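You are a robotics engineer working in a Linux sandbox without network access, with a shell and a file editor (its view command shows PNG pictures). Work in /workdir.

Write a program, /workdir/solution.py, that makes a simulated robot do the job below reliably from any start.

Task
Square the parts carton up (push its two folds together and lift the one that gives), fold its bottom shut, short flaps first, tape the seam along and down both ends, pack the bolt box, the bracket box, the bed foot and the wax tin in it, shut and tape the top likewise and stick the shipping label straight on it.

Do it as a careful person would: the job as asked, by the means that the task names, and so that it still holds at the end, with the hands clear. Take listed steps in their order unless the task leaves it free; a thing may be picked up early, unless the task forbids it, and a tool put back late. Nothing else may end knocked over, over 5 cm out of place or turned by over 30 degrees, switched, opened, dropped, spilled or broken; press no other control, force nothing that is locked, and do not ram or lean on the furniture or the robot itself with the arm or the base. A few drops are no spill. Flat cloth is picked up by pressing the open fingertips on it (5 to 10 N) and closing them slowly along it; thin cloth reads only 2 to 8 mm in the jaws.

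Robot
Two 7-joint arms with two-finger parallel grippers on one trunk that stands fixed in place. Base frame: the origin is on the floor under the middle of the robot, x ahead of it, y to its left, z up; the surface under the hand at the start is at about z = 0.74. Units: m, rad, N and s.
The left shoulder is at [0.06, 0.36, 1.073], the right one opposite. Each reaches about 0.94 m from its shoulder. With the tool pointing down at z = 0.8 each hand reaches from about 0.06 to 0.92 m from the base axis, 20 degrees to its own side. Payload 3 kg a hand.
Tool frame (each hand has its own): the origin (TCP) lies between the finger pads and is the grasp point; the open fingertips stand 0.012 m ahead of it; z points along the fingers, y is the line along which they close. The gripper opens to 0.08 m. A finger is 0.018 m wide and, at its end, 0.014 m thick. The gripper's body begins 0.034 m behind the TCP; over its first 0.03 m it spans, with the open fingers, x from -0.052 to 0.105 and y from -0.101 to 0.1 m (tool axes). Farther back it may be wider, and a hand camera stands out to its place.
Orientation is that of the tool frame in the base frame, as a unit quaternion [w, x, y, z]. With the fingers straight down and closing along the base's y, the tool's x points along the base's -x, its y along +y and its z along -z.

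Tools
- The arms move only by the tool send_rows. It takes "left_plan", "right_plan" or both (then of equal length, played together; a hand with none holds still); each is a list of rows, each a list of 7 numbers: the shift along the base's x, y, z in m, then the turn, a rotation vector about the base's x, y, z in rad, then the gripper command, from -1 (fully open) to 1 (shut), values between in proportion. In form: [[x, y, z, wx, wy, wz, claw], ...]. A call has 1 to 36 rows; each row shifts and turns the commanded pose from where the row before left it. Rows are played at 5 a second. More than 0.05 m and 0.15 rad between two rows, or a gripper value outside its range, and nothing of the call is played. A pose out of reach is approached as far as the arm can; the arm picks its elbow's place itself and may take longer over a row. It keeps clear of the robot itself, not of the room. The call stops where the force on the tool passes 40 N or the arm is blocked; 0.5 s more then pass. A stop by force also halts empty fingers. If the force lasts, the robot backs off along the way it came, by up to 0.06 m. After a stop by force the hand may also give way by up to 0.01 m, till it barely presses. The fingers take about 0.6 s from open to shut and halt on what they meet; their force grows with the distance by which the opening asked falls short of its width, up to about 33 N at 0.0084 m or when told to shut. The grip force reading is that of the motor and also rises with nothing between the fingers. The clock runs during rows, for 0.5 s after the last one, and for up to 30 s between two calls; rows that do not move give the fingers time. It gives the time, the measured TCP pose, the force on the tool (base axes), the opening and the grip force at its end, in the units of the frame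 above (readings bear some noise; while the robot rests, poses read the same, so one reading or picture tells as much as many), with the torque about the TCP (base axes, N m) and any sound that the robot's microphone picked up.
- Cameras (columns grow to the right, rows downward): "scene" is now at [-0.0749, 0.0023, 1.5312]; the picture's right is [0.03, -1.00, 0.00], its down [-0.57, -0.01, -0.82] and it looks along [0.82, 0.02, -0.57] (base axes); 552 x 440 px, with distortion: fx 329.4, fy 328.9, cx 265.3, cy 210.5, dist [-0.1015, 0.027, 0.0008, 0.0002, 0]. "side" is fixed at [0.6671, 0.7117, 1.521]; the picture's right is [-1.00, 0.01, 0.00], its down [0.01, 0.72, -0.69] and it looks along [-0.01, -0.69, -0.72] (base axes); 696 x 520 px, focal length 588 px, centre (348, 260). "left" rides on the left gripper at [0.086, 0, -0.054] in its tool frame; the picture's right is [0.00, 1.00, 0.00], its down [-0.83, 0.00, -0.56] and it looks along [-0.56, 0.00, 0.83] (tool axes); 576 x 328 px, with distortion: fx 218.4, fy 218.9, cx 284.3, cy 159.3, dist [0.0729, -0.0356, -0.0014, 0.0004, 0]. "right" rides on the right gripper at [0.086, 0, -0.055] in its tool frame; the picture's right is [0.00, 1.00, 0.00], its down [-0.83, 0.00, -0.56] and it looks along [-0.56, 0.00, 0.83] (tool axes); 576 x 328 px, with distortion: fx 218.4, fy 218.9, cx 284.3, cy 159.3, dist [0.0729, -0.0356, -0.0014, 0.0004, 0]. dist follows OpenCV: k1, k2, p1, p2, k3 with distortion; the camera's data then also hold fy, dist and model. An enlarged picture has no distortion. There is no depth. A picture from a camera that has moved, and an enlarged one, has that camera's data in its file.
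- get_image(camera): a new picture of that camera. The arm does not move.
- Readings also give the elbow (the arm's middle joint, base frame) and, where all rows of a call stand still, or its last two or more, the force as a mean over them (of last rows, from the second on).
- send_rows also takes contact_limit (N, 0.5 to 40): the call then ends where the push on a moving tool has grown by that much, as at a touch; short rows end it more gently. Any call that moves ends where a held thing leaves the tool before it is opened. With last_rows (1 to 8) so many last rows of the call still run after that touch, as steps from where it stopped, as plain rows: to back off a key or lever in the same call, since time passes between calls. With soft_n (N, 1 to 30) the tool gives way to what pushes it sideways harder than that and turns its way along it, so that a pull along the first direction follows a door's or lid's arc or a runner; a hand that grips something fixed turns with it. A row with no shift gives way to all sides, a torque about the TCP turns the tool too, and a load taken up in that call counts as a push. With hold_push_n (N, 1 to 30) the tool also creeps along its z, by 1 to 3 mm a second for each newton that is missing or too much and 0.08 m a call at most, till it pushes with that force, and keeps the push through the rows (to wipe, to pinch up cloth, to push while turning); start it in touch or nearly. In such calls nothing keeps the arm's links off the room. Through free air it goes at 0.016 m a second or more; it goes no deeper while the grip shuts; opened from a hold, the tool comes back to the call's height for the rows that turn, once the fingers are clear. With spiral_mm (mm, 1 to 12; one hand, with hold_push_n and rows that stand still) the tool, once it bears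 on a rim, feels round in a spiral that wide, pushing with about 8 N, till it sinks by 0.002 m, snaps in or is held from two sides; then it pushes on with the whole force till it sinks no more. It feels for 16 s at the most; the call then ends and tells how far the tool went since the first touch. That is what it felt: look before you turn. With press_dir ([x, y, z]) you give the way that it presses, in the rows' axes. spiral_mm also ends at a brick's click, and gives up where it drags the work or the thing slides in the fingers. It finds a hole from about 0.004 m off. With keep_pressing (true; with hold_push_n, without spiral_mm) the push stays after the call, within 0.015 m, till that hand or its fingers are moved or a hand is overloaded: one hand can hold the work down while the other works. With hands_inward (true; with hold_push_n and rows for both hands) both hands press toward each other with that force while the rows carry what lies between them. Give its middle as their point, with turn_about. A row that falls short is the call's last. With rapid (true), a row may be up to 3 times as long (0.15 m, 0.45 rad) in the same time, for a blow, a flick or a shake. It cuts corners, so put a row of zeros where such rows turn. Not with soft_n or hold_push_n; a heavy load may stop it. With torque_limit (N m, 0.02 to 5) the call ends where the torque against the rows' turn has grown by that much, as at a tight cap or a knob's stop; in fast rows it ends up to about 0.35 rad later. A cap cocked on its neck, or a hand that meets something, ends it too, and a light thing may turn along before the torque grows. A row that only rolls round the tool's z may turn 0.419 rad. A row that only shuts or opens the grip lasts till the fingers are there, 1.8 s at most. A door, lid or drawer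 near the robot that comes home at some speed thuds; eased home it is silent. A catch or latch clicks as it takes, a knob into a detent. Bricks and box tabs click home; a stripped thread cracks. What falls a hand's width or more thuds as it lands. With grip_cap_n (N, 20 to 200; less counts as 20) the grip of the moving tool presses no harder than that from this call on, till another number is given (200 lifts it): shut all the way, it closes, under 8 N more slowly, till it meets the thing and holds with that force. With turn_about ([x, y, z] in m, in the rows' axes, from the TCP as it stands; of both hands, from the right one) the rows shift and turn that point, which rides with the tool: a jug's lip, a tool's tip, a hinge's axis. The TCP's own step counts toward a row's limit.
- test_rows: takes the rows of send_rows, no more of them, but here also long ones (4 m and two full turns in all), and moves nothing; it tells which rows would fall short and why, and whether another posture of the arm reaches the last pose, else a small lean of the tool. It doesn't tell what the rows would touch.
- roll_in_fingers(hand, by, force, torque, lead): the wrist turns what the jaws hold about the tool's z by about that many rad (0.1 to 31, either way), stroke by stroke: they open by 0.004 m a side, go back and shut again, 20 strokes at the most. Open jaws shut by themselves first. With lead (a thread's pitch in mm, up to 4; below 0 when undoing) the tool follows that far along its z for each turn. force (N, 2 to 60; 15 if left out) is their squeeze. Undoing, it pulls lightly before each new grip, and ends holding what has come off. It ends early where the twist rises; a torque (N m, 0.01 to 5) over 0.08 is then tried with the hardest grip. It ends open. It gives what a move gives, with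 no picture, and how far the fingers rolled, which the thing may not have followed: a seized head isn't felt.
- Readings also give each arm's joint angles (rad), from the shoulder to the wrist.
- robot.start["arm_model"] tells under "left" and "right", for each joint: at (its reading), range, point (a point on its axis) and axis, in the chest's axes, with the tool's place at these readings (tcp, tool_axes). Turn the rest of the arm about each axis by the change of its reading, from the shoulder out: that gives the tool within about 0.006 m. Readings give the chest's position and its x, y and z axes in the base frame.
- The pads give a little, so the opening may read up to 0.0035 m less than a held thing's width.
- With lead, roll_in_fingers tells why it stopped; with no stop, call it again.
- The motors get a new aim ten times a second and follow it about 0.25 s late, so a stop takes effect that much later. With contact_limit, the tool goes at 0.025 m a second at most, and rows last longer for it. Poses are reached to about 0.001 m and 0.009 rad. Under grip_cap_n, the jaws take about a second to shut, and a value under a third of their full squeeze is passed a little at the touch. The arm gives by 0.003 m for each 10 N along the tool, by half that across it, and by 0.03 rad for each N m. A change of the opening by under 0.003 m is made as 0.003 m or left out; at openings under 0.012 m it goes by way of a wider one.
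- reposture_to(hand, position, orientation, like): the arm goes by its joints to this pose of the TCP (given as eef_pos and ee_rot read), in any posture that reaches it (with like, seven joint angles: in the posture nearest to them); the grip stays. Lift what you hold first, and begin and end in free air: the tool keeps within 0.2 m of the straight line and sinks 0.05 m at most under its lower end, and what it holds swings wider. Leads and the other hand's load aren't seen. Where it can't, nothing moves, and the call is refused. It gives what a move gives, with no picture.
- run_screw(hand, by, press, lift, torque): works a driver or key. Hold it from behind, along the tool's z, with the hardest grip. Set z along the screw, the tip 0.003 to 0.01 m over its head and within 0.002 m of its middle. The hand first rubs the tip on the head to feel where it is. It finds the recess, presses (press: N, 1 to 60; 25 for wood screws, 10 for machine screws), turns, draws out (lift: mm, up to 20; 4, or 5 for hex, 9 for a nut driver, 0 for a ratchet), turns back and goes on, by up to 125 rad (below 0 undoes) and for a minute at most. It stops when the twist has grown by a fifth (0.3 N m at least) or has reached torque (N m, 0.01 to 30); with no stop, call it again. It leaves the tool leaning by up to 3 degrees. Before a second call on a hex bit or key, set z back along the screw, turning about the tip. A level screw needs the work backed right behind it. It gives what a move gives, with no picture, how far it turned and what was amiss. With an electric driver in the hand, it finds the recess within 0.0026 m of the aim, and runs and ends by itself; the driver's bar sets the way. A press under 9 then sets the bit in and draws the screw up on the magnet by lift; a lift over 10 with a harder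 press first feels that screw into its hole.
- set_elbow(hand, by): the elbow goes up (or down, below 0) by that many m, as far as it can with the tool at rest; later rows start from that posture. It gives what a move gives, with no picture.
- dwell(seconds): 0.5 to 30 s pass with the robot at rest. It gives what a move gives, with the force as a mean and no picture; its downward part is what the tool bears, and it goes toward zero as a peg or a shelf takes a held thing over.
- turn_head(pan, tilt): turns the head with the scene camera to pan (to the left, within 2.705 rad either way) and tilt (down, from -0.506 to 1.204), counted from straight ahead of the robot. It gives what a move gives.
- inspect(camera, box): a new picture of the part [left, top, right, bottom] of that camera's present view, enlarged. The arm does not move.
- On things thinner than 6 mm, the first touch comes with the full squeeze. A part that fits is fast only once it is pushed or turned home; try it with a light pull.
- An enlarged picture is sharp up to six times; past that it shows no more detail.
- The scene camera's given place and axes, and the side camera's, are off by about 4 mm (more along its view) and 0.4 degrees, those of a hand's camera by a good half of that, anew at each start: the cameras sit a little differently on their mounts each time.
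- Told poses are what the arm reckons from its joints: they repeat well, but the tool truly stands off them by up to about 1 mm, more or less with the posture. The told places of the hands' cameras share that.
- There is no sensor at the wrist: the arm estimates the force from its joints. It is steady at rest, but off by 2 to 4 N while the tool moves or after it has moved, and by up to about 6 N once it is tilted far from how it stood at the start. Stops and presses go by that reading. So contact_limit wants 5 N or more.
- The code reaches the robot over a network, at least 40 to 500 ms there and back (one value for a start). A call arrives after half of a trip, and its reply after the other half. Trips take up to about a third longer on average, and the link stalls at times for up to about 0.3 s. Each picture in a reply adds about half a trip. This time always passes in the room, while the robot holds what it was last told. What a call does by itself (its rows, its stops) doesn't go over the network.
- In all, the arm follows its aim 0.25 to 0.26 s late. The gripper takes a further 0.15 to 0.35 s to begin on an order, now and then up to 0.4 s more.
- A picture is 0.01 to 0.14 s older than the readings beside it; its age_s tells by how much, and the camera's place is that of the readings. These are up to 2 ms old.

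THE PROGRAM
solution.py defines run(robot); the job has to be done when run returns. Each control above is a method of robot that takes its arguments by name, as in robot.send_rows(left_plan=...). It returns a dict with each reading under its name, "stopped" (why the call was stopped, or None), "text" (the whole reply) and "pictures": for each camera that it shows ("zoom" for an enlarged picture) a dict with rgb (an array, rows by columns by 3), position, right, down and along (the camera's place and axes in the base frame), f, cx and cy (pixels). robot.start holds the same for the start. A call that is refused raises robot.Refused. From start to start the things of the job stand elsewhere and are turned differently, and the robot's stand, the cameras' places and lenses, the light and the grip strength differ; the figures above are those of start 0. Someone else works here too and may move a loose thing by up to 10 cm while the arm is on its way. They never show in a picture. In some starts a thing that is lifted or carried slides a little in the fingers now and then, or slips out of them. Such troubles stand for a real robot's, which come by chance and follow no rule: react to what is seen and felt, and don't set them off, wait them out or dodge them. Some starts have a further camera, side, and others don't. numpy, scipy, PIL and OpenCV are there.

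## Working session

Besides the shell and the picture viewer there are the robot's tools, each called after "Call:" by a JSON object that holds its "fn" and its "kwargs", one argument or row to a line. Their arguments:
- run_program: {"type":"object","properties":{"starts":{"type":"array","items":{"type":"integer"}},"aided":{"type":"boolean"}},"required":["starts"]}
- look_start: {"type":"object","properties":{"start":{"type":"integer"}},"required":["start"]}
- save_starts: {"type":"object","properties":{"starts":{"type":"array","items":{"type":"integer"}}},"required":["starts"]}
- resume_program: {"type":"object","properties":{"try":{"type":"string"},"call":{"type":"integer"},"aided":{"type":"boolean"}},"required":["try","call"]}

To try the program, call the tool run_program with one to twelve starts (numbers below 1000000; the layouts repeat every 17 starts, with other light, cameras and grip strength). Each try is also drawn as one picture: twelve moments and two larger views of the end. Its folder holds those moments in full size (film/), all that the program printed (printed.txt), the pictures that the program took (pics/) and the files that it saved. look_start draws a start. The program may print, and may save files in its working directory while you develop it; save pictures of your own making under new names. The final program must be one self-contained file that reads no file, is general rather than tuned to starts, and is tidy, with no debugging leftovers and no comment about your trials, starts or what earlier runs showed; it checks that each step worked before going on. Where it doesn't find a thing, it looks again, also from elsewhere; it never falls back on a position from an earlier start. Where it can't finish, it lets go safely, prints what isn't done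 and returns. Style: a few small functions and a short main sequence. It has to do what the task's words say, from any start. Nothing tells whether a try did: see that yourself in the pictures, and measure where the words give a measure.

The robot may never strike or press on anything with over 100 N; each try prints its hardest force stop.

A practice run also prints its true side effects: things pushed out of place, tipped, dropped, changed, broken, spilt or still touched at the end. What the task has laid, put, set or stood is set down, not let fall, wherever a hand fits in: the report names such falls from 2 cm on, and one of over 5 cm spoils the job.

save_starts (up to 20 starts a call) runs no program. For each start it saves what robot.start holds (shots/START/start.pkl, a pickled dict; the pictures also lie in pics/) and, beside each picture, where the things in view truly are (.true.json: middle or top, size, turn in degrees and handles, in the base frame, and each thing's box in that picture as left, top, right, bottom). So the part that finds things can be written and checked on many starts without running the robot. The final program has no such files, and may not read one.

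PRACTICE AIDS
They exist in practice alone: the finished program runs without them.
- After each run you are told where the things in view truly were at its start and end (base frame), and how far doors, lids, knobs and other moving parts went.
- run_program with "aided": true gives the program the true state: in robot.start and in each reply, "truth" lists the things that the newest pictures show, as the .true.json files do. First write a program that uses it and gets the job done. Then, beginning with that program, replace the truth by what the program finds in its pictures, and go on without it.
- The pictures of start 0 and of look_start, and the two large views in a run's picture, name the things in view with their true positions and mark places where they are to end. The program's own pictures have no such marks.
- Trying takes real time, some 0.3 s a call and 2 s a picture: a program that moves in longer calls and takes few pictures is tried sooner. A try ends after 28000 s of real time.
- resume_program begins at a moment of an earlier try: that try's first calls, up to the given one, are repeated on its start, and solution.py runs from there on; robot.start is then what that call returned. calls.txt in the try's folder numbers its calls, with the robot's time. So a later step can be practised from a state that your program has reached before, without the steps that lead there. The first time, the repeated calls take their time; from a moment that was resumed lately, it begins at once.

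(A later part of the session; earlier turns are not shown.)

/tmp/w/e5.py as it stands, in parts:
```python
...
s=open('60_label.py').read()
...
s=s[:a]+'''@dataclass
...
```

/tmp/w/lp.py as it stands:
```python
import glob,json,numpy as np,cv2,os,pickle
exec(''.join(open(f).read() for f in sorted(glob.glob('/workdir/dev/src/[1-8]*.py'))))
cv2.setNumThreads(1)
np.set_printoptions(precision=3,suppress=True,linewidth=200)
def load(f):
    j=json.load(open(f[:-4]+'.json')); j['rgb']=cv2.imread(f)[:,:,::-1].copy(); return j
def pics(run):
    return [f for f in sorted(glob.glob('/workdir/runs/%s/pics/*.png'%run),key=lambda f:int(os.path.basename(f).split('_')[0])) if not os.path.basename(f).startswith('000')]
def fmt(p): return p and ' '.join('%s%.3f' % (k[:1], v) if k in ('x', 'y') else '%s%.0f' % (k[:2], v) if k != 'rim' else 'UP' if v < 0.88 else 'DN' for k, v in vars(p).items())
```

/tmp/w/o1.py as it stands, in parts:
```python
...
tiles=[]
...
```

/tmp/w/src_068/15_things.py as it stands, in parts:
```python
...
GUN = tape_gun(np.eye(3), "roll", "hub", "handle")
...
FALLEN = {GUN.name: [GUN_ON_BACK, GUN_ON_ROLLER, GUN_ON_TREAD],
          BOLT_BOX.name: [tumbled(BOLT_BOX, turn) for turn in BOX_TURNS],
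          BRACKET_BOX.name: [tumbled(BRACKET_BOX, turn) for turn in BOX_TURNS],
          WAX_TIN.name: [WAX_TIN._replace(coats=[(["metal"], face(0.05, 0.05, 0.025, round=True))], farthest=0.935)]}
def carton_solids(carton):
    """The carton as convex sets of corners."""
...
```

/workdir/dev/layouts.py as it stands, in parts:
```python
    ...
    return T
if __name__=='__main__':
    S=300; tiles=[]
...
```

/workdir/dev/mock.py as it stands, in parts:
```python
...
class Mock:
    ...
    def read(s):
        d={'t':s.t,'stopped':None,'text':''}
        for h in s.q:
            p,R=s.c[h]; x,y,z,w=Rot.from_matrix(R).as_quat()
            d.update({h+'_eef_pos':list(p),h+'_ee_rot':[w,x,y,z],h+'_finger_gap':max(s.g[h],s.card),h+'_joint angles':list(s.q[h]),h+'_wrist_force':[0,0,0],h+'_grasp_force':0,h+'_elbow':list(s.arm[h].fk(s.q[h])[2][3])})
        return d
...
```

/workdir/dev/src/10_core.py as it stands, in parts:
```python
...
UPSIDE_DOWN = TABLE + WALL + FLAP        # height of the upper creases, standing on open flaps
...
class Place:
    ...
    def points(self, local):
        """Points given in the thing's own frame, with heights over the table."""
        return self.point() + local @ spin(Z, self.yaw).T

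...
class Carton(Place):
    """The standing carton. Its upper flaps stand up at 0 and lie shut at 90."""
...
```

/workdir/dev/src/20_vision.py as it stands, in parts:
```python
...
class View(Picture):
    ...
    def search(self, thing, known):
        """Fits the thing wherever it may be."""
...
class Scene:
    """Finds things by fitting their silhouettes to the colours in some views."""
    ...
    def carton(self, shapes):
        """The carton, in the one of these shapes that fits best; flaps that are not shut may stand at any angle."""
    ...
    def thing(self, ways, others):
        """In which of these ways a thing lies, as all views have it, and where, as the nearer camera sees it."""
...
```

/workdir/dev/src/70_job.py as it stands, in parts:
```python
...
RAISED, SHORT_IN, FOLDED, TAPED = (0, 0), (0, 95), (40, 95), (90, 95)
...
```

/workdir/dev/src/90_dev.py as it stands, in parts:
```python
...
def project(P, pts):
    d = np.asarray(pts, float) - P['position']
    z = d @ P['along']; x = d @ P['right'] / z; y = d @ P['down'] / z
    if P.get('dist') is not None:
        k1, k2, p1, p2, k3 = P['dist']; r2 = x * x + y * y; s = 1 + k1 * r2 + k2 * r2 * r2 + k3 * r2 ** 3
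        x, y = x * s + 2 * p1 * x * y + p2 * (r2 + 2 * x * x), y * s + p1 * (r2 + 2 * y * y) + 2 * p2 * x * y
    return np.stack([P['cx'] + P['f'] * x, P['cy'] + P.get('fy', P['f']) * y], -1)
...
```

View /tmp/a.png

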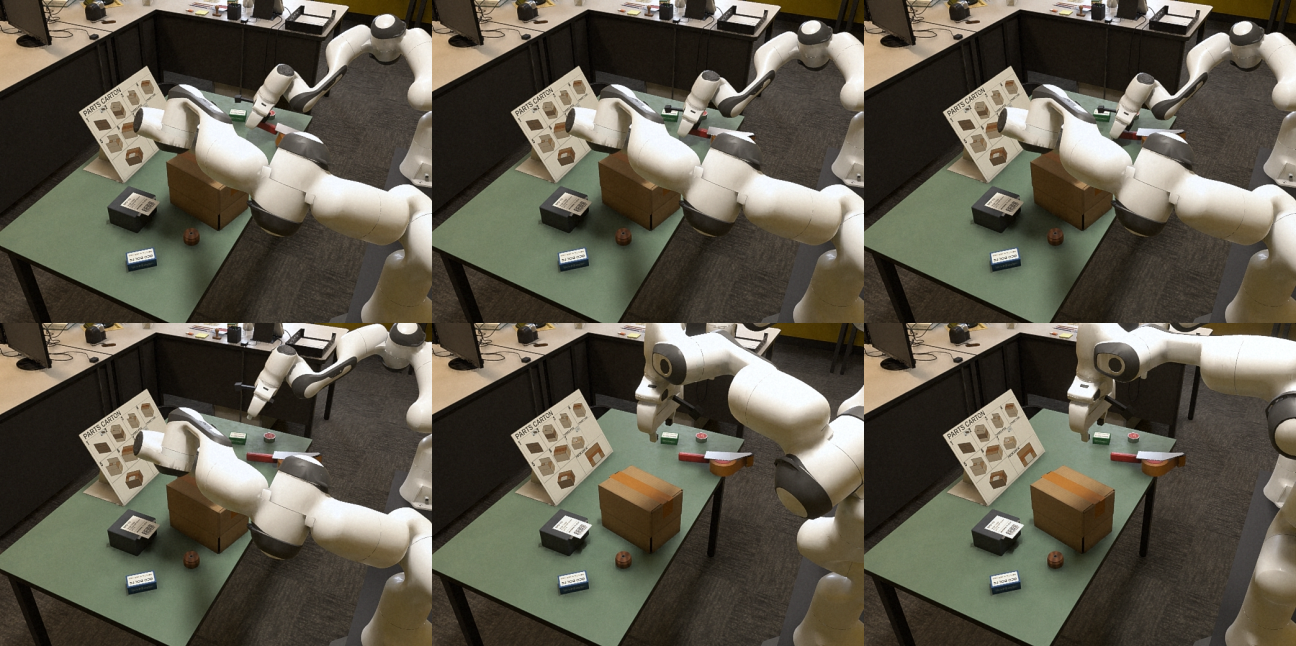

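```bash
cd /workdir; cat > /tmp/w/f5.py <<'E'
import sys
exec(open('/tmp/w/lp.py').read())
def pic(run,n): return load(glob.glob(f'/workdir/runs/{run}/pics/{n:03d}_*.png')[0])
SETS={'241':('071_start241',[(157,158),(160,161),(164,165),(167,168),(170,171)]),'233':('071_start233',[(168,169),(172,173),(175,176),(182,183),(185,187)]),
      '239':('071_start239',[(140,141),(143,144),(146,147)]),'206':('065_start206',None)}
WAYS=[GUN,*FALLEN[GUN.name]]
def show(key,out):
    run,prs=SETS[key]; tiles=[]; scene=None
    for a,b in prs:
        P=[pic(run,a),pic(run,b)]; s=Scene(P)
        c=s.carton([Carton(0,0,0,UPSIDE_DOWN,*TAPED)])
        r=s.thing(WAYS,[(c,carton_solids(c))])
        print(key,a,fmt(c),'|',r and ([w is r[0] for w in WAYS].index(True),fmt(r[1])),[[ '%.2f'%m for _,m in s.views[1].search(w,s.views[1].known)] for w in WAYS],flush=True)
        p,v=P[1],s.views[1]
        lens=np.array([[p["f"],0,p["cx"]],[0,p["fy"],p["cy"]],[0,0,1]])
        im=cv2.undistort(p['rgb'],lens,np.array(p['dist'],float))[:,:,::-1].copy()
        cs,_=cv2.findContours(np.uint8(v.known>0),cv2.RETR_LIST,cv2.CHAIN_APPROX_SIMPLE); cv2.drawContours(im,cs,-1,(255,255,0),1)
        if r:
            for _,sol in r[0].coats: cv2.polylines(im,[cv2.convexHull(np.int32(v.project(r[1].points(sol))))],True,(255,0,0),1)
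        tiles.append(im[:,130:430])
    return np.hstack(tiles+[0*tiles[0]]*(5-len(tiles)))
if __name__=='__main__': cv2.imwrite('/tmp/a.png',np.vstack([show(k,0) for k in sys.argv[1:]]))
E
python3 /tmp/w/f5.py 241 233 239;  ls runs/065_start206/pics | grep png | tr '\n' ' ' | sed 's/.png//g; s/_left/L/g; s/_right/R/g' | cut -c1-700
```

```text
241 157 x0.695 y0.164 ya-15 DN lo90 sh95 | None [['0.01'], ['0.30'], ['0.07', '0.07'], ['0.23', '0.21', '0.09']]
241 160 x0.693 y0.168 ya-14 DN lo90 sh95 | None [[], [], ['0.02'], ['0.01']]
241 164 x0.693 y0.165 ya-14 DN lo90 sh95 | None [[], [], ['0.02'], ['0.00']]
241 167 x0.697 y0.164 ya-14 DN lo90 sh95 | None [['0.03'], ['0.16'], ['0.00', '0.00'], ['0.06', '0.06']]
241 170 x0.695 y0.164 ya-14 DN lo90 sh95 | None [['0.00'], ['0.22'], ['0.07', '0.08', '0.07'], ['0.36', '0.10', '0.07']]
233 168 x0.652 y0.045 ya-48 DN lo90 sh95 | (3, 'x0.962 y-0.165 ya150') [['0.06'], [], ['0.06', '0.00', '0.11'], ['0.51', '0.06', '0.51']]
233 172 x0.652 y0.046 ya-48 DN lo90 sh95 | (3, 'x0.960 y-0.162 ya148') [['0.05'], ['0.09'], ['0.12', '0.01', '0.15'], ['0.50', '0.08', '0.50']]
233 175 x0.653 y0.046 ya-48 DN lo90 sh95 | (3, 'x0.960 y-0.163 ya147') [['0.13'], ['0.11'], ['0.17', '0.17', '0.01'], ['0.55', '0.54', '0.00']]
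233 182 x0.647 y0.163 ya-45 DN lo90 sh95 | (3, 'x0.963 y-0.165 ya150') [['0.05'], [], ['0.06', '0.00', '0.06'], ['0.51', '0.01', '0.51']]
233 185 x0.647 y0.165 ya-44 DN lo90 sh95 | (3, 'x0.960 y-0.162 ya147') [['0.05'], ['0.10'], ['0.11', '0.12', '0.15'], ['0.50', '0.50', '0.08']]
239 140 x0.662 y0.054 ya-47 DN lo90 sh95 | None [['0.04', '0.03'], ['0.03'], ['0.10', '0.03', '0.01'], ['0.07', '0.08', '0.15']]
239 143 x0.662 y0.053 ya-46 DN lo90 sh95 | (1, 'x0.878 y-0.069 ya14') [['0.08'], ['0.41', '0.04'], ['0.00', '0.05'], ['0.13', '0.02']]
239 146 x0.664 y0.053 ya-48 DN lo90 sh95 | (1, 'x0.882 y-0.071 ya14') [['0.09'], ['0.36'], ['0.14', '0.00'], ['0.19', '0.01']]
000L 000R 000_scene 000_side 002L 003R 006L 007R 013L 014R 017R 020R 030L 032R 039L 040R 055L 056R 068L 069R 077L 078R 086L 087R 097R 101R 105R 108R 127L 128R 130L 131R 134L 135R 137L 138R 149L 150R 152L 153R 156L 157R 167L 168R 171L 172R 174L 175R 177L 178R 190L 191R 193L 194R 196L 197R 200L 201R 211L 212R 214L 215R 217L 218R 228L 229R 231L 232R 235L 236R 246L 247R 249L 250R 252L 253R 255L 256R 259L 260R 270L 271R 273L 274R 276L 277R 279L 280R 283L 284R 
```

View /tmp/a.png

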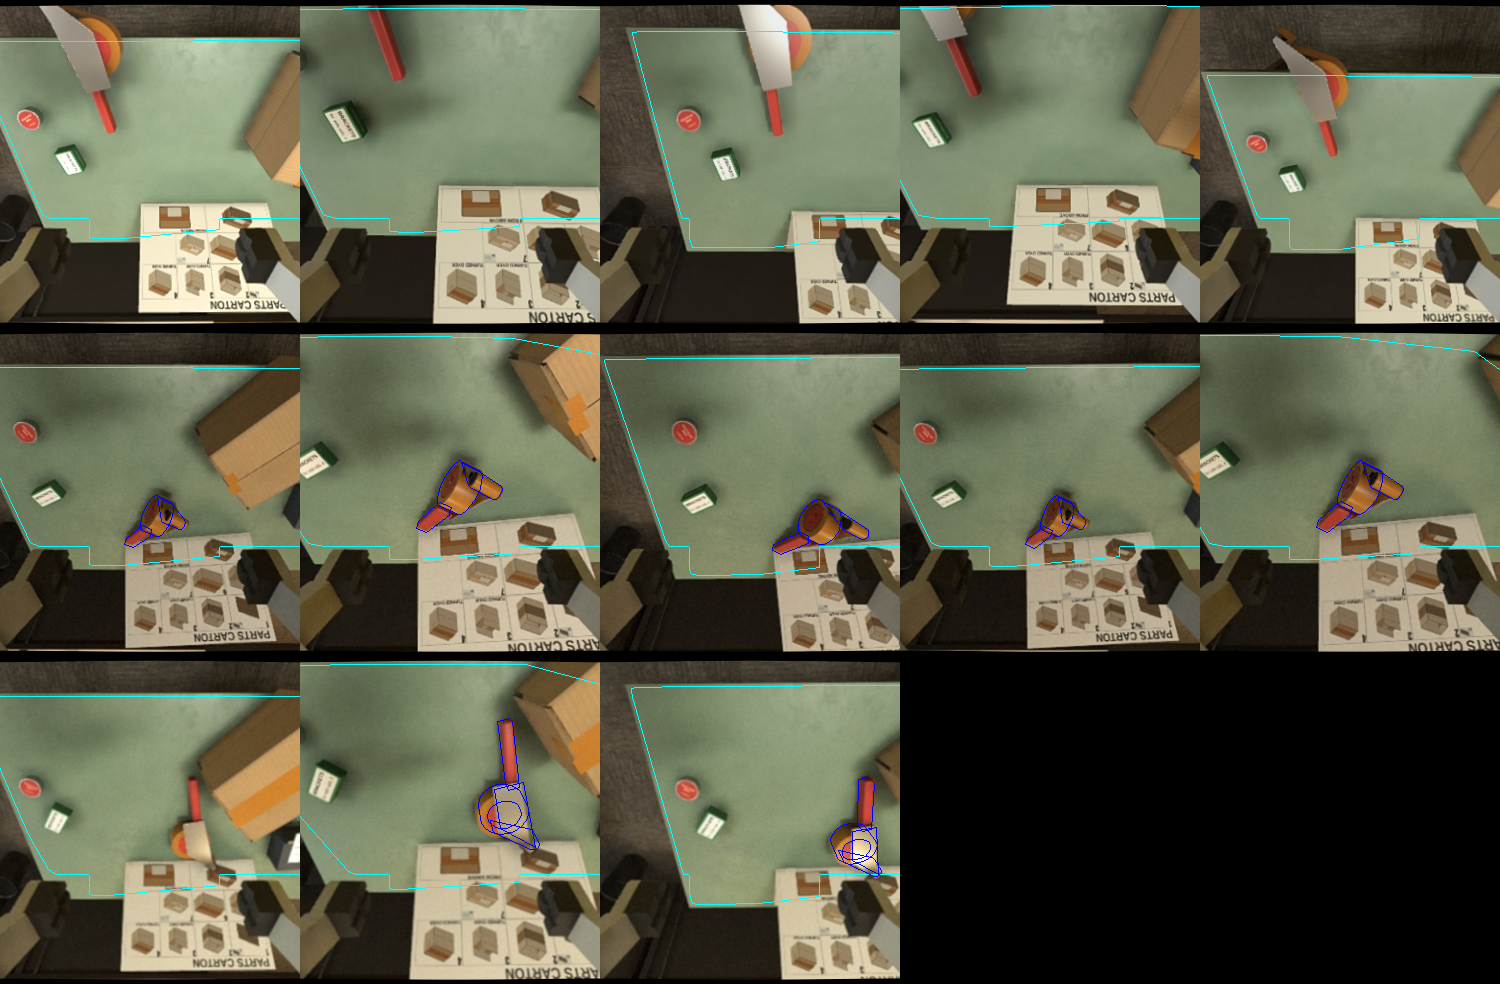

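```bash
cd /workdir/dev/src; wc -l *; cat 10_core.py 15_things.py
```

```text
  295 10_core.py
  109 15_things.py
  254 20_vision.py
  201 30_carton.py
  178 40_tape.py
  162 50_pack.py
  110 55_fallen.py
  100 60_label.py
  365 70_job.py
  174 90_dev.py
 1948 total
"""Squares up, tapes, packs, shuts and labels the parts carton.

Lengths are in metres and angles in degrees. Places on a thing are given
"along" and "across" it, heights in the base frame.
"""
from collections import namedtuple
from contextlib import suppress
from dataclasses import dataclass, replace
from functools import partial
from itertools import cycle, product
from operator import itemgetter

import cv2
import numpy as np
from scipy.spatial.transform import Rotation

SIDE = {"left": 1, "right": -1}
BOTH = tuple(SIDE)
TABLE = 0.74
OPEN, SHUT = 0.08, 0.0
TIP = (0, 0, 0.012)                      # the fingertips, in the tool frame
X, Y, Z = np.eye(3)

CARD = 0.0035
HALF_L, HALF_W = 0.1118, 0.0768          # the carton's middle to the middle of its walls
WALL, FLAP = 0.101, 0.077
FLAT_L, FLAT_W = 0.185, 0.127            # half sizes of the flat carton
UPSIDE_DOWN = TABLE + WALL + FLAP        # height of the upper creases, standing on open flaps
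UPRIGHT = TABLE + WALL + CARD            # the same, standing on the shut bottom
SPREAD = -65                             # how far the long flaps stay spread for packing
CREASE_TIME = 2.0                        # seconds for which a crease is held bent


class Snag(Exception):
    """A move did not go as planned; the step may be tried again."""


class Cramped(Exception):
    """With the carton where it is, no hand gets at a thing or no camera sees it; the argument is its place."""


class Failed(Exception):
    """The job cannot be carried on."""


# ---------------------------------------------------------------- geometry

Pose = namedtuple("Pose", "p R gap", defaults=[None])


def sin(angle):
    return np.sin(np.radians(angle))


def cos(angle):
    return np.cos(np.radians(angle))


def wrap(angle, period=360):
    return (angle + period / 2) % period - period / 2


def spin(axis, angle):
    return Rotation.from_rotvec(axis * np.radians(angle)).as_matrix()


def tool(yaw=0, pitch=0, roll=0):
    """The fingers' orientation: down at zero, closing along y, the camera toward the robot."""
    return spin(Z, yaw) @ spin(Y, pitch) @ spin(X, roll) @ np.diag([-1.0, 1, -1])


def at(point, R, local=TIP, gap=None):
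    """The pose that brings the tool's own point `local` to `point`."""
    return Pose(np.asarray(point, float) - R @ local, R, gap)


def shifted(pose, shift, gap=None):
    return Pose(pose.p + shift, pose.R, pose.gap if gap is None else gap)


@dataclass
class Place:
    """Where a thing stands on the table."""
    x: float
    y: float
    yaw: float = 0.0

    def point(self, along=0.0, across=0.0, z=TABLE):
        return np.array([self.x, self.y, z]) + spin(Z, self.yaw) @ [along, across, 0]

    def points(self, local):
        """Points given in the thing's own frame, with heights over the table."""
        return self.point() + local @ spin(Z, self.yaw).T

    def toward(self, goal, share):
        x, y, yaw = (a + (b - a) * share for a, b in ((self.x, goal.x), (self.y, goal.y), (self.yaw, goal.yaw)))
        return replace(self, x=x, y=y, yaw=yaw)

    def distance(self, other):
        return np.hypot(self.x - other.x, self.y - other.y)

    def near(self, other, distance, angle=360, period=180):
        return self.distance(other) < distance and abs(wrap(self.yaw - other.yaw, period)) < angle

    def facing(self, yaw):
        """The same place for a thing whose ends are alike, its yaw within 90 of `yaw`."""
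        return replace(self, yaw=yaw + wrap(self.yaw - yaw, 180))


def carried(pose, start, goal):
    """The pose that goes along with a thing that is moved from `start` to `goal`."""
    turn = spin(Z, goal.yaw - start.yaw)
    return Pose(goal.point() + turn @ (pose.p - start.point()), turn @ pose.R, pose.gap)


@dataclass
class Lying(Place):
    """The carton on its side. Its short walls lie flat at 0 and stand square at 90."""
    opening: float = 0.0

    def flat(self):
        """Where its middle would be if it fell flat."""
        return Place(*self.point(-HALF_W * (1 - cos(self.opening)))[:2], self.yaw)


@dataclass
class Carton(Place):
    """The standing carton. Its upper flaps stand up at 0 and lie shut at 90."""
    rim: float = UPRIGHT
    long_flaps: float = 0.0
    short_flaps: float = 0.0


SPOT = Place(0.66, 0.04, -45)            # where, and at which heading, the carton is worked on


# ---------------------------------------------------------------- the arms

SHOULDER = {hand: np.array([0.06, side * 0.36, 1.073]) for hand, side in SIDE.items()}
HOME = {hand: Pose(np.array([0.58, SPOT.y + side * 0.22, 1.21]), tool(), OPEN)
        for hand, side in SIDE.items()}
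HOME_JOINTS = {"left": [0.09, -0.1, 0.1, 1.83, 0, 1.41, 0.18],
               "right": [0.16, -0.04, 0.17, 1.76, 0, 1.42, 0.33]}


def wrist_yaw(hand, R):
    """The tool's yaw, counted within the range through which that wrist can turn."""
    _, _, z, w = Rotation.from_matrix(R @ tool()).as_quat()
    middle = -65 * SIDE[hand]
    return middle + wrap(np.degrees(2 * np.arctan2(z, w)) - middle)


def wrist(hand, pose):
    """Where the wrist's centre comes to lie."""
    joint = pose.p - 0.207 * pose.R[:, 2]
    toward = pose.R[:, :2] @ pose.R[:, :2].T @ (SHOULDER[hand] - joint)
    return joint + 0.088 * toward / np.linalg.norm(toward)


def reach_left(hand, pose):
    return 0.715 - np.linalg.norm(wrist(hand, pose) - SHOULDER[hand])


def claw(gap):
    return float(1 - 2 * gap / OPEN)


class Rig:
    """The two arms, moved through absolute poses."""

    def __init__(self, robot):
        self.robot = robot
        self.state = robot.start
        self.aim = {hand: self.pose(hand)._replace(gap=OPEN) for hand in SIDE}

    def pose(self, hand):
        w, x, y, z = self.state[hand + "_ee_rot"]
        return Pose(np.array(self.state[hand + "_eef_pos"]),
                    Rotation.from_quat([x, y, z, w]).as_matrix())

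    def gap(self, hand):
        return self.state[hand + "_finger_gap"]

    def settle(self, hands):
        """Takes the measured poses as the commanded ones."""
        for hand in hands:
            self.aim[hand] = self.pose(hand)._replace(gap=self.aim[hand].gap)

    def move(self, speed=0.048, turn=0.14, rows=1, **paths):
        """Takes the named hands through their poses together, at `speed` m and `turn` rad a row."""
        paths = {hand: [path] if isinstance(path, Pose) else path for hand, path in paths.items()}
        plans = {hand: [] for hand in paths}
        for k in range(max(map(len, paths.values()))):
            steps = {}
            for hand, path in paths.items():
                last, goal = self.aim[hand], path[min(k, len(path) - 1)]
                steps[hand] = np.r_[goal.p - last.p, Rotation.from_matrix(goal.R @ last.R.T).as_rotvec()]
                self.aim[hand] = goal._replace(gap=last.gap if goal.gap is None else goal.gap)
            count = int(np.ceil(max(max(np.linalg.norm(s[:3]) / speed, np.linalg.norm(s[3:]) / turn, rows)
                                    for s in steps.values()) - 1e-6))
            for hand, step in steps.items():
                plans[hand] += [[*(step / count).tolist(), claw(self.aim[hand].gap)]] * count
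        for k in range(0, max(map(len, plans.values())), 36):
            self.state = self.robot.send_rows(**{hand + "_plan": plan[k:k + 36] for hand, plan in plans.items()})
            if self.state["stopped"]:
                self.settle(BOTH)
                raise Snag(self.state["stopped"])
        if any(np.linalg.norm(self.pose(hand).p - self.aim[hand].p) > 0.025 for hand in paths):
            self.settle(paths)
            raise Snag("a hand fell short of its aim")

    def both(self, path, **pace):
        """Moves both hands through path(side), the side being 1 for the left and -1 for the right."""
        self.move(left=path(1), right=path(-1), **pace)

    def grip(self, hand, gap):
        self.move(rows=4, **{hand: self.aim[hand]._replace(gap=gap)})

    def wait(self, seconds):
        self.state = self.robot.dwell(seconds=seconds)

    def travel(self, clear=1.0, **goals):
        """Goes up to the height `clear`, over, turning the way that the wrist allows, and down."""
        paths = {}
        for hand, goal in goals.items():
            start = self.aim[hand]
            yaws = wrist_yaw(hand, start.R), wrist_yaw(hand, goal.R)
            upright = spin(Z, -yaws[0]) @ start.R
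            lean = Rotation.from_matrix(spin(Z, -yaws[1]) @ goal.R @ upright.T).as_rotvec()
            ends = [np.r_[p[:2], max(p[2], clear)] for p in (start.p, goal.p)]
            over = [Pose(ends[0] + (ends[1] - ends[0]) * share,
                         spin(Z, np.interp(share, (0, 1), yaws))
                         @ Rotation.from_rotvec(lean * share).as_matrix() @ upright,
                         goal.gap if share else None) for share in np.linspace(0, 1, 5)]
            paths[hand] = [shifted(pose, min(reach_left(hand, pose) - spare, 0) * X)
                           for pose, spare in zip(over, (0.025, 0.045, 0.045, 0.045, 0.025))] + [goal]
        self.move(**paths)

    def reposture(self, hand, pose, joints):
        x, y, z, w = Rotation.from_matrix(pose.R).as_quat().tolist()
        self.state = self.robot.reposture_to(hand=hand, position=pose.p.tolist(),
                                             orientation=[w, x, y, z], like=list(joints))
        self.settle([hand])

    def lower_elbow(self, hand, height):
        excess = self.state[hand + "_elbow"][2] - height
        if excess > 0.01:
            self.state = self.robot.set_elbow(hand=hand, by=-float(excess))
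            self.settle([hand])

    def home(self, hands=BOTH):
        """Brings empty hands to where their cameras overlook the table, the arms unwound."""
        try:
            self.travel(**{hand: HOME[hand] for hand in hands})
        except Snag:
            if self.state["stopped"]:
                raise
        for hand in hands:
            wound = np.abs(np.subtract(self.state[hand + "_joint angles"], HOME_JOINTS[hand])).max() > 0.7
            if wound or np.linalg.norm(self.pose(hand).p - HOME[hand].p) > 0.02:
                self.reposture(hand, HOME[hand], HOME_JOINTS[hand])

    def holds(self, hand):
        return self.aim[hand].gap == SHUT and self.gap(hand) > 0.002

    def set_down(self, hands, lowest=TABLE, force=6):
        """Lowers the hands till what they hold touches something, but no deeper than to `lowest`."""
        step = float(lowest - min(self.aim[hand].p[2] for hand in hands)) / 12
        self.state = self.robot.send_rows(contact_limit=force, **{
            hand + "_plan": [[0, 0, step, 0, 0, 0, claw(self.aim[hand].gap)]] * 12 for hand in hands})
        self.settle(hands)

    def back_off(self, hands=BOTH):
        """Sets down what the hands hold, lets go and lifts them clear."""
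        for hand in hands:
            with suppress(Snag, self.robot.Refused):
                if self.holds(hand):
                    self.set_down([hand])
                self.grip(hand, min(self.gap(hand) + 0.02, OPEN))
                back = shifted(self.aim[hand], -0.015 * self.aim[hand].R[:, 2])
                self.move(speed=0.02, **{hand: [back, shifted(back, 0.08 * Z)]})

    def pictures(self, cameras):
        return [self.robot.get_image(camera=camera)["pictures"][camera] for camera in cameras]

    def press(self, hand, pose, give, direction=-Z):
        """Takes the hand on from `pose` till the arm gives by `give`; returns how far it went on."""
        depth = give
        for _ in range(8):
            self.move(speed=0.008, **{hand: shifted(pose, depth * direction)})
            missing = give - (self.aim[hand].p - self.pose(hand).p) @ direction
            if abs(missing) < 0.2 * give or depth > 0.024:
                break
            depth += missing
        return depth


# ---------------------------------------------------------------- the things of the job

Part = namedtuple("Part", "length width height along across round base", defaults=[0, 0, False, 0])
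# A thing takes up its `parts`. It is known by its `coats`, (colours, corners) pairs of which the later
# cover the earlier. It is looked for at its `headings`, and no farther ahead than `farthest`.
Thing = namedtuple("Thing", "name parts coats headings farthest", defaults=[[0], 1.005])


def corners(part, margin=0.0):
    """A part's corners, in the frame of its thing and with heights over the table."""
    outline = [(cos(a), sin(a)) for a in range(0, 360, 20)] if part.round else product((-1, 1), repeat=2)
    return np.array([(part.along + u * (part.length / 2 + margin), part.across + v * (part.width / 2 + margin), z)
                     for u, v in outline for z in (part.base, part.height)])


def box_around(points):
    low, high = points.min(axis=0), points.max(axis=0)
    return Part(*(high - low)[:2], high[2], *(low + high)[:2] / 2, base=low[2])


def face(length, width, height, along=0, across=0, round=False):
    return corners(Part(length, width, height, along, across, round, base=height))


PRINT = ["white", "brown", "grey", "metal"]


def small_box(name, colour, length, width, height):
    body, sticker = Part(length, width, height), face(length - 0.008, width - 0.009, height)
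    return Thing(name, [body], [([colour], corners(body)), (PRINT, sticker)], range(0, 180, 30))


BOLT_BOX = small_box("bolt box", "blue", 0.085, 0.048, 0.032)
BRACKET_BOX = small_box("bracket box", "green", 0.075, 0.052, 0.034)
BED_FOOT = Thing("bed foot", [Part(0.052, 0.052, 0.036, round=True)],
                 [(["brown"], corners(Part(0.049, 0.049, 0.035, round=True)))])
WAX_TIN = Thing("wax tin", [Part(0.053, 0.053, 0.025, round=True)], [(["red"], face(0.048, 0.048, 0.025, round=True))])
ITEMS = BOLT_BOX, BRACKET_BOX, BED_FOOT, WAX_TIN

FEEDER = Thing("shipping label", [Part(0.12, 0.118, 0.075, 0, 0.03), Part(0.07, 0.105, 0.075)],
               [(["grey", "blue"], face(0.1, 0.09, 0.075, 0, 0.025)), (["white"], face(0.068, 0.105, 0.075))],
               range(-150, -29, 30))
STUCK_LABEL = Thing("label on the carton", [], [(["white"], face(0.105, 0.068, UPRIGHT + CARD - TABLE))],
                    range(0, 180, 30))

ROLL = Part(0.106, 0.106, 0.056, 0.035, 0.009, True, base=0.008)
HANDLE = Part(0.13, 0.022, 0.045, -0.088, -0.018, base=0.013)
HEAD = Part(0.026, 0.026, 0.056, 0.142, -0.0505, True, base=0.008)
GUN_COATS = {"roll": (["orange"], corners(ROLL)),
             "hub": (["red"], face(0.074, 0.074, 0.056, ROLL.along, ROLL.across, True)),
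             "core": (["red"], face(0.074, 0.074, 0.008, ROLL.along, ROLL.across, True)),
             "head": (["brown"], np.vstack([corners(HEAD), corners(Part(0, 0, 0.056, 0.076, 0.04, base=0.008))])),
             "handle": (["red"], corners(HANDLE)),
             "plate": (["grey", "white", "table"],
                       np.array([(-0.039, 0.022, 0), (0.062, 0.022, 0), (0.14, -0.052, 0), (-0.039, -0.035, 0)]))}


def tape_gun(turn, *showing):
    """The gun as it lies after this turn, known by the coats that then show."""
    lowest = min((solid @ turn[2]).min() for _, solid in GUN_COATS.values())
    coats = {name: (colours, solid @ turn.T - lowest * Z) for name, (colours, solid) in GUN_COATS.items()}
    return Thing("red tape gun", [box_around(coats[name][1]) for name in ("roll", "head", "handle")],
                 [coats[name] for name in showing], range(-180, 180, 15))


def tumbled(item, turn):
    """The item after this turn, known by its own colour, within which print may show."""
    solid = (corners(item.parts[0]) - item.parts[0].height / 2 * Z) @ turn.T
    middle, own = -solid[:, 2].min() * Z, item.coats[0][0]
    return Thing(item.name, [box_around(middle + solid)],
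                 [(own, middle + solid), (own + PRINT, middle + 0.7 * solid)], range(0, 180, 30))


def on_edge(thing):
    return thing.parts[0].height > thing.parts[0].width


GUN = tape_gun(np.eye(3), "roll", "hub", "handle")
GUN_ON_BACK = tape_gun(spin(X, 180), "roll", "core", "head", "handle", "plate")
GUN_ON_ROLLER = tape_gun(spin(Y, -6.5) @ spin(X, 90), "roll", "head", "handle")
GUN_ON_TREAD = tape_gun(spin(Y, -21) @ spin(X, -90), "roll", "head", "handle")
BOX_TURNS = spin(X, 180), spin(X, 90), spin(X, 90) @ spin(Z, 90)
FALLEN = {GUN.name: [GUN_ON_BACK, GUN_ON_ROLLER, GUN_ON_TREAD],
          BOLT_BOX.name: [tumbled(BOLT_BOX, turn) for turn in BOX_TURNS],
          BRACKET_BOX.name: [tumbled(BRACKET_BOX, turn) for turn in BOX_TURNS],
          WAX_TIN.name: [WAX_TIN._replace(coats=[(["metal"], face(0.05, 0.05, 0.025, round=True))], farthest=0.935)]}


def carton_solids(carton):
    """The carton as convex sets of corners."""
    if isinstance(carton, Lying):
        opening = min(carton.opening, 110)
        shear, height = 0.075 * cos(opening), 0.15 * sin(opening) + 2 * CARD
        return [np.array([(u * 0.111 + lean, v * FLAT_W, z) for u, v in product((-1, 1), repeat=2)
                          for lean, z in ((shear, 0), (-shear, height))])]
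    rim, length, width = carton.rim - TABLE, HALF_L + CARD / 2, HALF_W + CARD / 2
    solids = [corners(Part(2 * length, 2 * width, rim))]
    for side in 1, -1:
        solids.append([(u * HALF_L, side * (width - reach * sin(carton.long_flaps)),
                        rim + reach * cos(carton.long_flaps)) for u, reach in product((-1, 1), (0, FLAP))])
        solids.append([(side * (length - reach * sin(carton.short_flaps)), v * (HALF_W - CARD),
                        rim - CARD + reach * cos(carton.short_flaps)) for v, reach in product((-1, 1), (0, FLAP))])
    return [np.array(solid) for solid in solids]


def as_obstacle(carton, margin=0.0):
    return carton, [box_around(corners(box_around(solid), margin)) for solid in carton_solids(carton)]
```

```bash
cd /workdir/dev/src; cat 40_tape.py 55_fallen.py
```

```text
# ---------------------------------------------------------------- the tape gun

ROLLER = 0.012                           # its radius


@dataclass
class Hold:
    """How the gun sits in the right hand: its shifts, and how far its head has sagged."""
    along: float = 0.0
    across: float = 0.0
    up: float = 0.0
    sag: float = 0.0


SLID = Hold(along=0.06)                  # allowed for when the gun has slid too far to be measured


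def on_gun(gun, hold=Hold(), up=0.0, back=0.0, gap=None):
    """The right hand on the handle of the lying gun."""
    return at(gun.point(-0.036 - hold.along, -0.018, TABLE + 0.029 + up),
              tool(gun.yaw + 180, 23 + hold.sag), (0, 0, back), gap)


def roller_at(carton, hold, along, z, tilt, across=0.0):
    """The right hand with the gun's roller there and its handle tilted toward the robot."""
    frame = spin(Z, carton.yaw) @ spin(Y, -tilt)
    return Pose(carton.point(along, across, z) + frame @ [0.0325, 0, 0.178 + hold.along],
                frame @ tool(90, hold.sag - 67))


ELBOW_OUT = {"left": [-0.85, 0.6, 1.4, 2.0, -0.7, 0.95, 0.0],
             "right": [-1.0, 1.1, 1.3, 1.9, -1.4, 0.85, -2.4]}


def see_hold(rig, start, **steps):
    """Measures the hold by the dark ring around the gun's hub, which lies right under the hand's camera."""
    rig.wait(0.8)
    picture, hand = Picture(*rig.pictures(["right"])), rig.pose("right")
    lines, angles = picture.near_dark_lines(), np.arange(95, 266, 5)
    ring = np.c_[ROLL.along + 0.0375 * cos(angles), ROLL.across + 0.0375 * sin(angles), TABLE + 0.056 + 0 * angles]

    def score(hold):
        grasp = on_gun(Place(0, 0), hold)
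        points = hand.p + (ring + [0, hold.across, hold.up] - grasp.p) @ grasp.R @ hand.R.T
        return picture.sample(lines, points[None]).mean()

    match, hold = climb(score, start, steps or dict(along=0.003, sag=2), 6)
    return hold if match > 0.78 else SLID


def firm_hold(rig, start, **steps):
    hold = see_hold(rig, start, **steps)
    if hold.along > 0.025 or abs(hold.sag) > 12:
        raise Snag("the gun sits badly in the fingers")
    return hold


def reach_gun(rig, gun):
    rig.reposture("right", on_gun(gun, up=0.2), ELBOW_OUT["right"])
    rig.move(right=on_gun(gun, back=0.07, gap=OPEN))


def grip_handle(rig):
    rig.grip("right", SHUT)
    if not 0.016 < rig.gap("right") < 0.028:
        raise Snag("missed the gun's handle")


def grip_gun(rig, gun):
    rig.move(right=[on_gun(gun, back=0.05), on_gun(gun)], speed=0.015)
    grip_handle(rig)
    return firm_hold(rig, Hold(), along=0.003, across=0.003, up=0.003)


def swing_up(gun, hold):
    """Poses that raise the handle of the lifted gun while its head stays low over the table."""
    flat, raised = on_gun(gun, hold, up=0.045), roller_at(Place(0.76, -0.24, -25), hold, 0, 0.8, 15)
    turn = Rotation.from_matrix(raised.R @ flat.R.T).as_rotvec()
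    return [Pose(flat.p + (raised.p - flat.p) * [share, share, sin(90 * share)],
                 Rotation.from_rotvec(turn * share).as_matrix() @ flat.R) for share in np.linspace(0, 1, 7)]


def lift_gun(rig, gun, hold):
    rig.move(right=swing_up(gun, hold), speed=0.02, turn=0.1)
    return firm_hold(rig, hold)


def on_both_flaps(carton, height, across=0.0):
    return at(carton.point(-0.075, across, carton.rim + height), tool(carton.yaw, -12), gap=OPEN)


def hold_shut(rig, carton):
    rig.reposture("left", on_both_flaps(carton, 0.15), ELBOW_OUT["left"])
    rig.move(left=on_both_flaps(carton, 0.07))
    rig.move(left=on_both_flaps(carton, 0.008), speed=0.014)
    rig.press("left", on_both_flaps(carton, 0.006), 0.011)


def facing_end(carton, side):
    """A hand whose camera sees the end wall on its side."""
    return Pose(carton.point(-side * HALF_L, 0, carton.rim + 0.15) + [-0.02, side * 0.15, 0], tool(-90 * side), OPEN)


def press_roller(rig, pose, give, direction):
    depth = rig.press("right", pose, give, direction)
    if depth > 0.023:
        raise Snag("the roller does not meet the carton")
    return depth


def lay_tape(rig, carton, hold):
    """Runs a strip up the far end, along the seam and down the near end, and cuts it.

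    The left hand holds the flaps shut ahead of the roller, then steadies the carton from the side.
    The right elbow is kept out to the side, so that the wrist never has to bend backward.
    """
    def roller(along, height, tilt, across=0.0):
        return roller_at(carton, hold, along, carton.rim + height, tilt, across)

    def feel_end(side, guess, height, tilt):
        """Presses the roller on an end wall; returns where along the carton that wall lies."""
        start = guess + side * (ROLLER + 0.004)
        depth = press_roller(rig, roller(start, height, tilt), 0.004, -side * spin(Z, carton.yaw) @ X)
        return start - side * (depth + pressed)

    def on_rim(height, outward=0.0, lean=60):
        return at(carton.point(-0.06, HALF_W - 0.018 + outward, carton.rim + height),
                  tool(carton.yaw + 105, lean), (-0.009, 0, 0.012), gap=0.05)

    length, pressed, down, elbow = 2 * HALF_L + CARD, ROLLER - 0.007, -0.058, carton.rim + 0.2
    rig.lower_elbow("right", elbow)
    rig.move(right=roller(length / 2 + 0.04, down, -50), speed=0.02, turn=0.1)
    hold = firm_hold(rig, hold)
    far = feel_end(1, length / 2, down, -50)
    rig.move(right=roller(far + pressed, -0.002, -50), speed=0.007)
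    for step in (far + 0.006, 0.011, -34), (far + 0.001, 0.017, -19), (far - 0.01, 0.017, -3):
        rig.move(right=roller(*step), speed=0.007, turn=0.1)
        rig.lower_elbow("right", elbow)
    hold = firm_hold(rig, hold)
    top = ROLLER - press_roller(rig, roller(far - 0.01, ROLLER, -3), 0.0055, -Z)
    rig.move(right=roller(0.04, top, -3), speed=0.01)

    rig.move(left=[on_both_flaps(carton, 0.04), on_both_flaps(carton, 0.05, 0.13),
                   on_rim(0.04, 0.05, 40), on_rim(0.02)])
    rig.lower_elbow("left", carton.rim + 0.25)
    rig.press("left", on_rim(0.003), 0.01)
    near = far - length
    rig.move(right=roller(near + 0.004, top, -3), speed=0.012)
    rig.move(right=[roller(near - 0.012, ROLLER, -3), roller(near - 0.02, ROLLER, 15), roller(near - 0.02, -0.005, 70)],
             speed=0.007)
    wall = feel_end(-1, near, -0.005, 70) - pressed
    rig.move(right=roller(wall, down, 70), speed=0.007)
    rig.move(right=[roller(wall, down, 45), roller(wall - 0.002, down, 25)], turn=0.08)
    rig.move(right=roller(wall - 0.038, down, 20), speed=0.01)


def lay_gun_down(rig, carton, rest, hold):
    """Brings the gun back over the carton and then low over the table."""
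    over, beyond = (roller_at(carton, hold, along, carton.rim + 0.045, 15, across)
                    for along, across in ((0.03, -0.08), (0.12, -0.12)))
    rig.move(right=[shifted(rig.aim["right"], (over.p - rig.aim["right"].p) * Z), over], speed=0.03)
    rig.lower_elbow("right", carton.rim + 0.22)
    rig.move(right=[beyond, *swing_up(rest, hold)[::-1]], speed=0.03, turn=0.1)
    rig.move(right=on_gun(rest, hold), speed=0.008)
    rig.grip("right", 0.06)
    rig.move(right=[on_gun(rest, hold, back=0.07), on_gun(rest, up=0.2)], speed=0.03)


def put_gun_back(rig, carton, rest, hold):
    """Lays the gun down as it now sits in the fingers, and looks anew if that is halted."""
    for _ in range(3):
        with suppress(Snag):
            if rig.holds("right"):
                lay_gun_down(rig, carton, rest, see_hold(rig, hold))
    if rig.holds("right"):
        rig.back_off(["right"])


# ---------------------------------------------------------------- things that have fallen

HANDLE_END = -0.138                      # held here, the gun swings down between the fingers
HANGING = 0.292                          # how far it then hangs down


def plan_fingertip(ways, place, parts, obstacles):
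    """The hand and its poses for the best of these (points, cost) ways, which begin clear of the thing."""
    options = []
    for (points, cost), hand, yaw, lean in product(ways, SIDE, range(0, 360, 20), range(-70, 71, 14)):
        fingers = tool(yaw, lean)
        path = [at(point, fingers, (-0.009 * np.sign(lean), 0, 0.012), SHUT) for point in points]
        room = room_at(hand, path[1], [*obstacles, (place, parts)])
        if room > 0:
            room = min(room, *(room_at(hand, pose, obstacles) for pose in path))
        if room > 0:
            options.append((min(room, 0.012) + 0.1 * room - 0.00004 * abs(lean) - cost, hand, path))
    if not options:
        raise Cramped(place)
    return max(options, key=itemgetter(0))[1:]


def tip_over(rig, lie, place, obstacles):
    """Pushes over a thing that stands on edge, to a side on which it has room to land."""
    part, ways = lie.parts[0], []
    for side in 1, -1:
        landing = [each._replace(width=each.height, across=part.across + side * (part.width + each.height) / 2)
                   for each in lie.parts]
        points = outline(place, landing)
        if distances(points, obstacles).min() > 0.005:
            push = 0.75 * part.height
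            arc = [(-part.width * cos(a) + push * sin(a) - 0.012, part.width * sin(a) + push * cos(a))
                   for a in (0, 20, 40, 58)]
            beside = arc[0][0] - 0.017
            path = [(beside, part.height + 0.035), (beside, push), *arc, (arc[-1][0], push + 0.07)]
            ways.append(([place.point(0.7 * part.along, part.across + side * (part.width / 2 + across), TABLE + height)
                          for across, height in path], 0.05 * abs(points[:, 0].mean() - 0.76)))
    hand, path = plan_fingertip(ways, place, lie.parts, obstacles)
    rig.travel(1.05, **{hand: path[0]})
    rig.move(speed=0.012, **{hand: path[1:]})


def upper_spots(lie):
    """Points on top of a flat-lying thing on which a fingertip can press, its middle first."""
    main, handle = lie.parts[0], lie.parts[-1]
    middle = np.array([main.along, main.across, main.height])
    if lie.name == GUN.name:
        return np.array([middle, *corners(main._replace(round=True), -0.012)[1::6],
                         *((along, handle.across, handle.height) for along in (-0.06, -0.13))])
    return np.vstack([middle, *np.linspace(middle, corners(main, -0.009)[1::2], 4)[1:]])


def drag(rig, lie, place, goal, obstacles):
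    """Presses on a flat-lying thing, as near to its middle as a hand gets, and draws it to `goal`."""
    spots = place.points(upper_spots(lie))
    outward = np.linalg.norm(spots - spots[0], axis=1)
    ways = [([spot + 0.04 * Z, spot + 0.016 * Z, spot, spot + share * (goal.point() - place.point())],
             0.025 * off - 0.01 * share) for spot, off in zip(spots, outward / outward.max()) for share in (1, 0.4)]
    hand, (above, _, touch, end) = plan_fingertip(ways, place, lie.parts, obstacles)
    rig.travel(1.05, **{hand: above})
    rig.set_down([hand], touch.p[2] - 0.01)
    rig.press(hand, rig.aim[hand], 0.005)
    rig.move(speed=0.012, **{hand: [shifted(rig.aim[hand], end.p - touch.p + up * Z) for up in (0, 0.05)]})


def laying_down(rest, flip):
    """Poses that swing the hanging gun's head forward, and bring its handle back and down."""
    return [Pose(rest.point(HANDLE_END + 0.26 * (1 - sin(a)), HANDLE.across, TABLE + 0.029 * sin(a) + HANGING * cos(a)),
                 spin(Z, rest.yaw) @ spin(Y, a / 4 - 45) @ tool(flip)) for a in range(10, 91, 10)]


def plan_hanging(lie, gun, obstacles):
    """The room for the right hand at the end of the handle, the hand's pose there and its turn against the gun."""
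    options = []
    for flip, lean in product((0, 180), range(-30, 31, 15)):
        pick = Pose(gun.point(HANDLE_END, lie.parts[2].across, TABLE + 0.029), tool(gun.yaw + flip, lean))
        room = room_at("right", pick, [*obstacles, (gun, lie.parts[:2])])
        options.append((min(room, 0.015) - 0.00005 * abs(lean), pick, flip + 180 * (lie is GUN_ON_BACK)))
    return max(options, key=itemgetter(0))


def within_reach(lie, gun, obstacles):
    """The place nearby to which the gun is best drawn, for the right hand to get at the end of its handle."""
    def clearance(place):
        return min(distances(outline(place, lie.parts), obstacles).min(), 0.01)

    def merit(goal):
        return plan_hanging(lie, goal, obstacles)[0] + clearance(goal) - 0.02 * goal.distance(gun)

    goals = [Place(gun.x + x, gun.y + y, gun.yaw)
             for x, y in product(np.arange(-0.3, 0.11, 0.03), np.arange(-0.18, 0.13, 0.03))]
    goals = [goal for goal in goals if goal.x > min(0.64, gun.x - 0.001)
             and all(clearance(gun.toward(goal, share)) > 0 for share in (0.25, 0.5, 0.75, 1))]
    best = max(goals, key=merit, default=gun)
    if merit(best) < min(merit(gun) + 0.04, 0.007):
        raise Cramped(gun)
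    return best


def hang_and_lay(rig, pick, path):
    """Lifts the gun by the end of its handle till it hangs, and lays it down along `path`."""
    rig.move(right=[shifted(pick, 0.03 * Z), pick], speed=0.015)
    grip_handle(rig)
    rig.move(right=shifted(pick, 0.2 * Z), speed=0.02)
    rig.travel(TABLE + HANGING + 0.06, right=path[0])
    rig.move(right=path, speed=0.02)
    rig.grip("right", 0.06)
    rig.move(right=shifted(path[-1], 0.06 * Z), speed=0.02)
```

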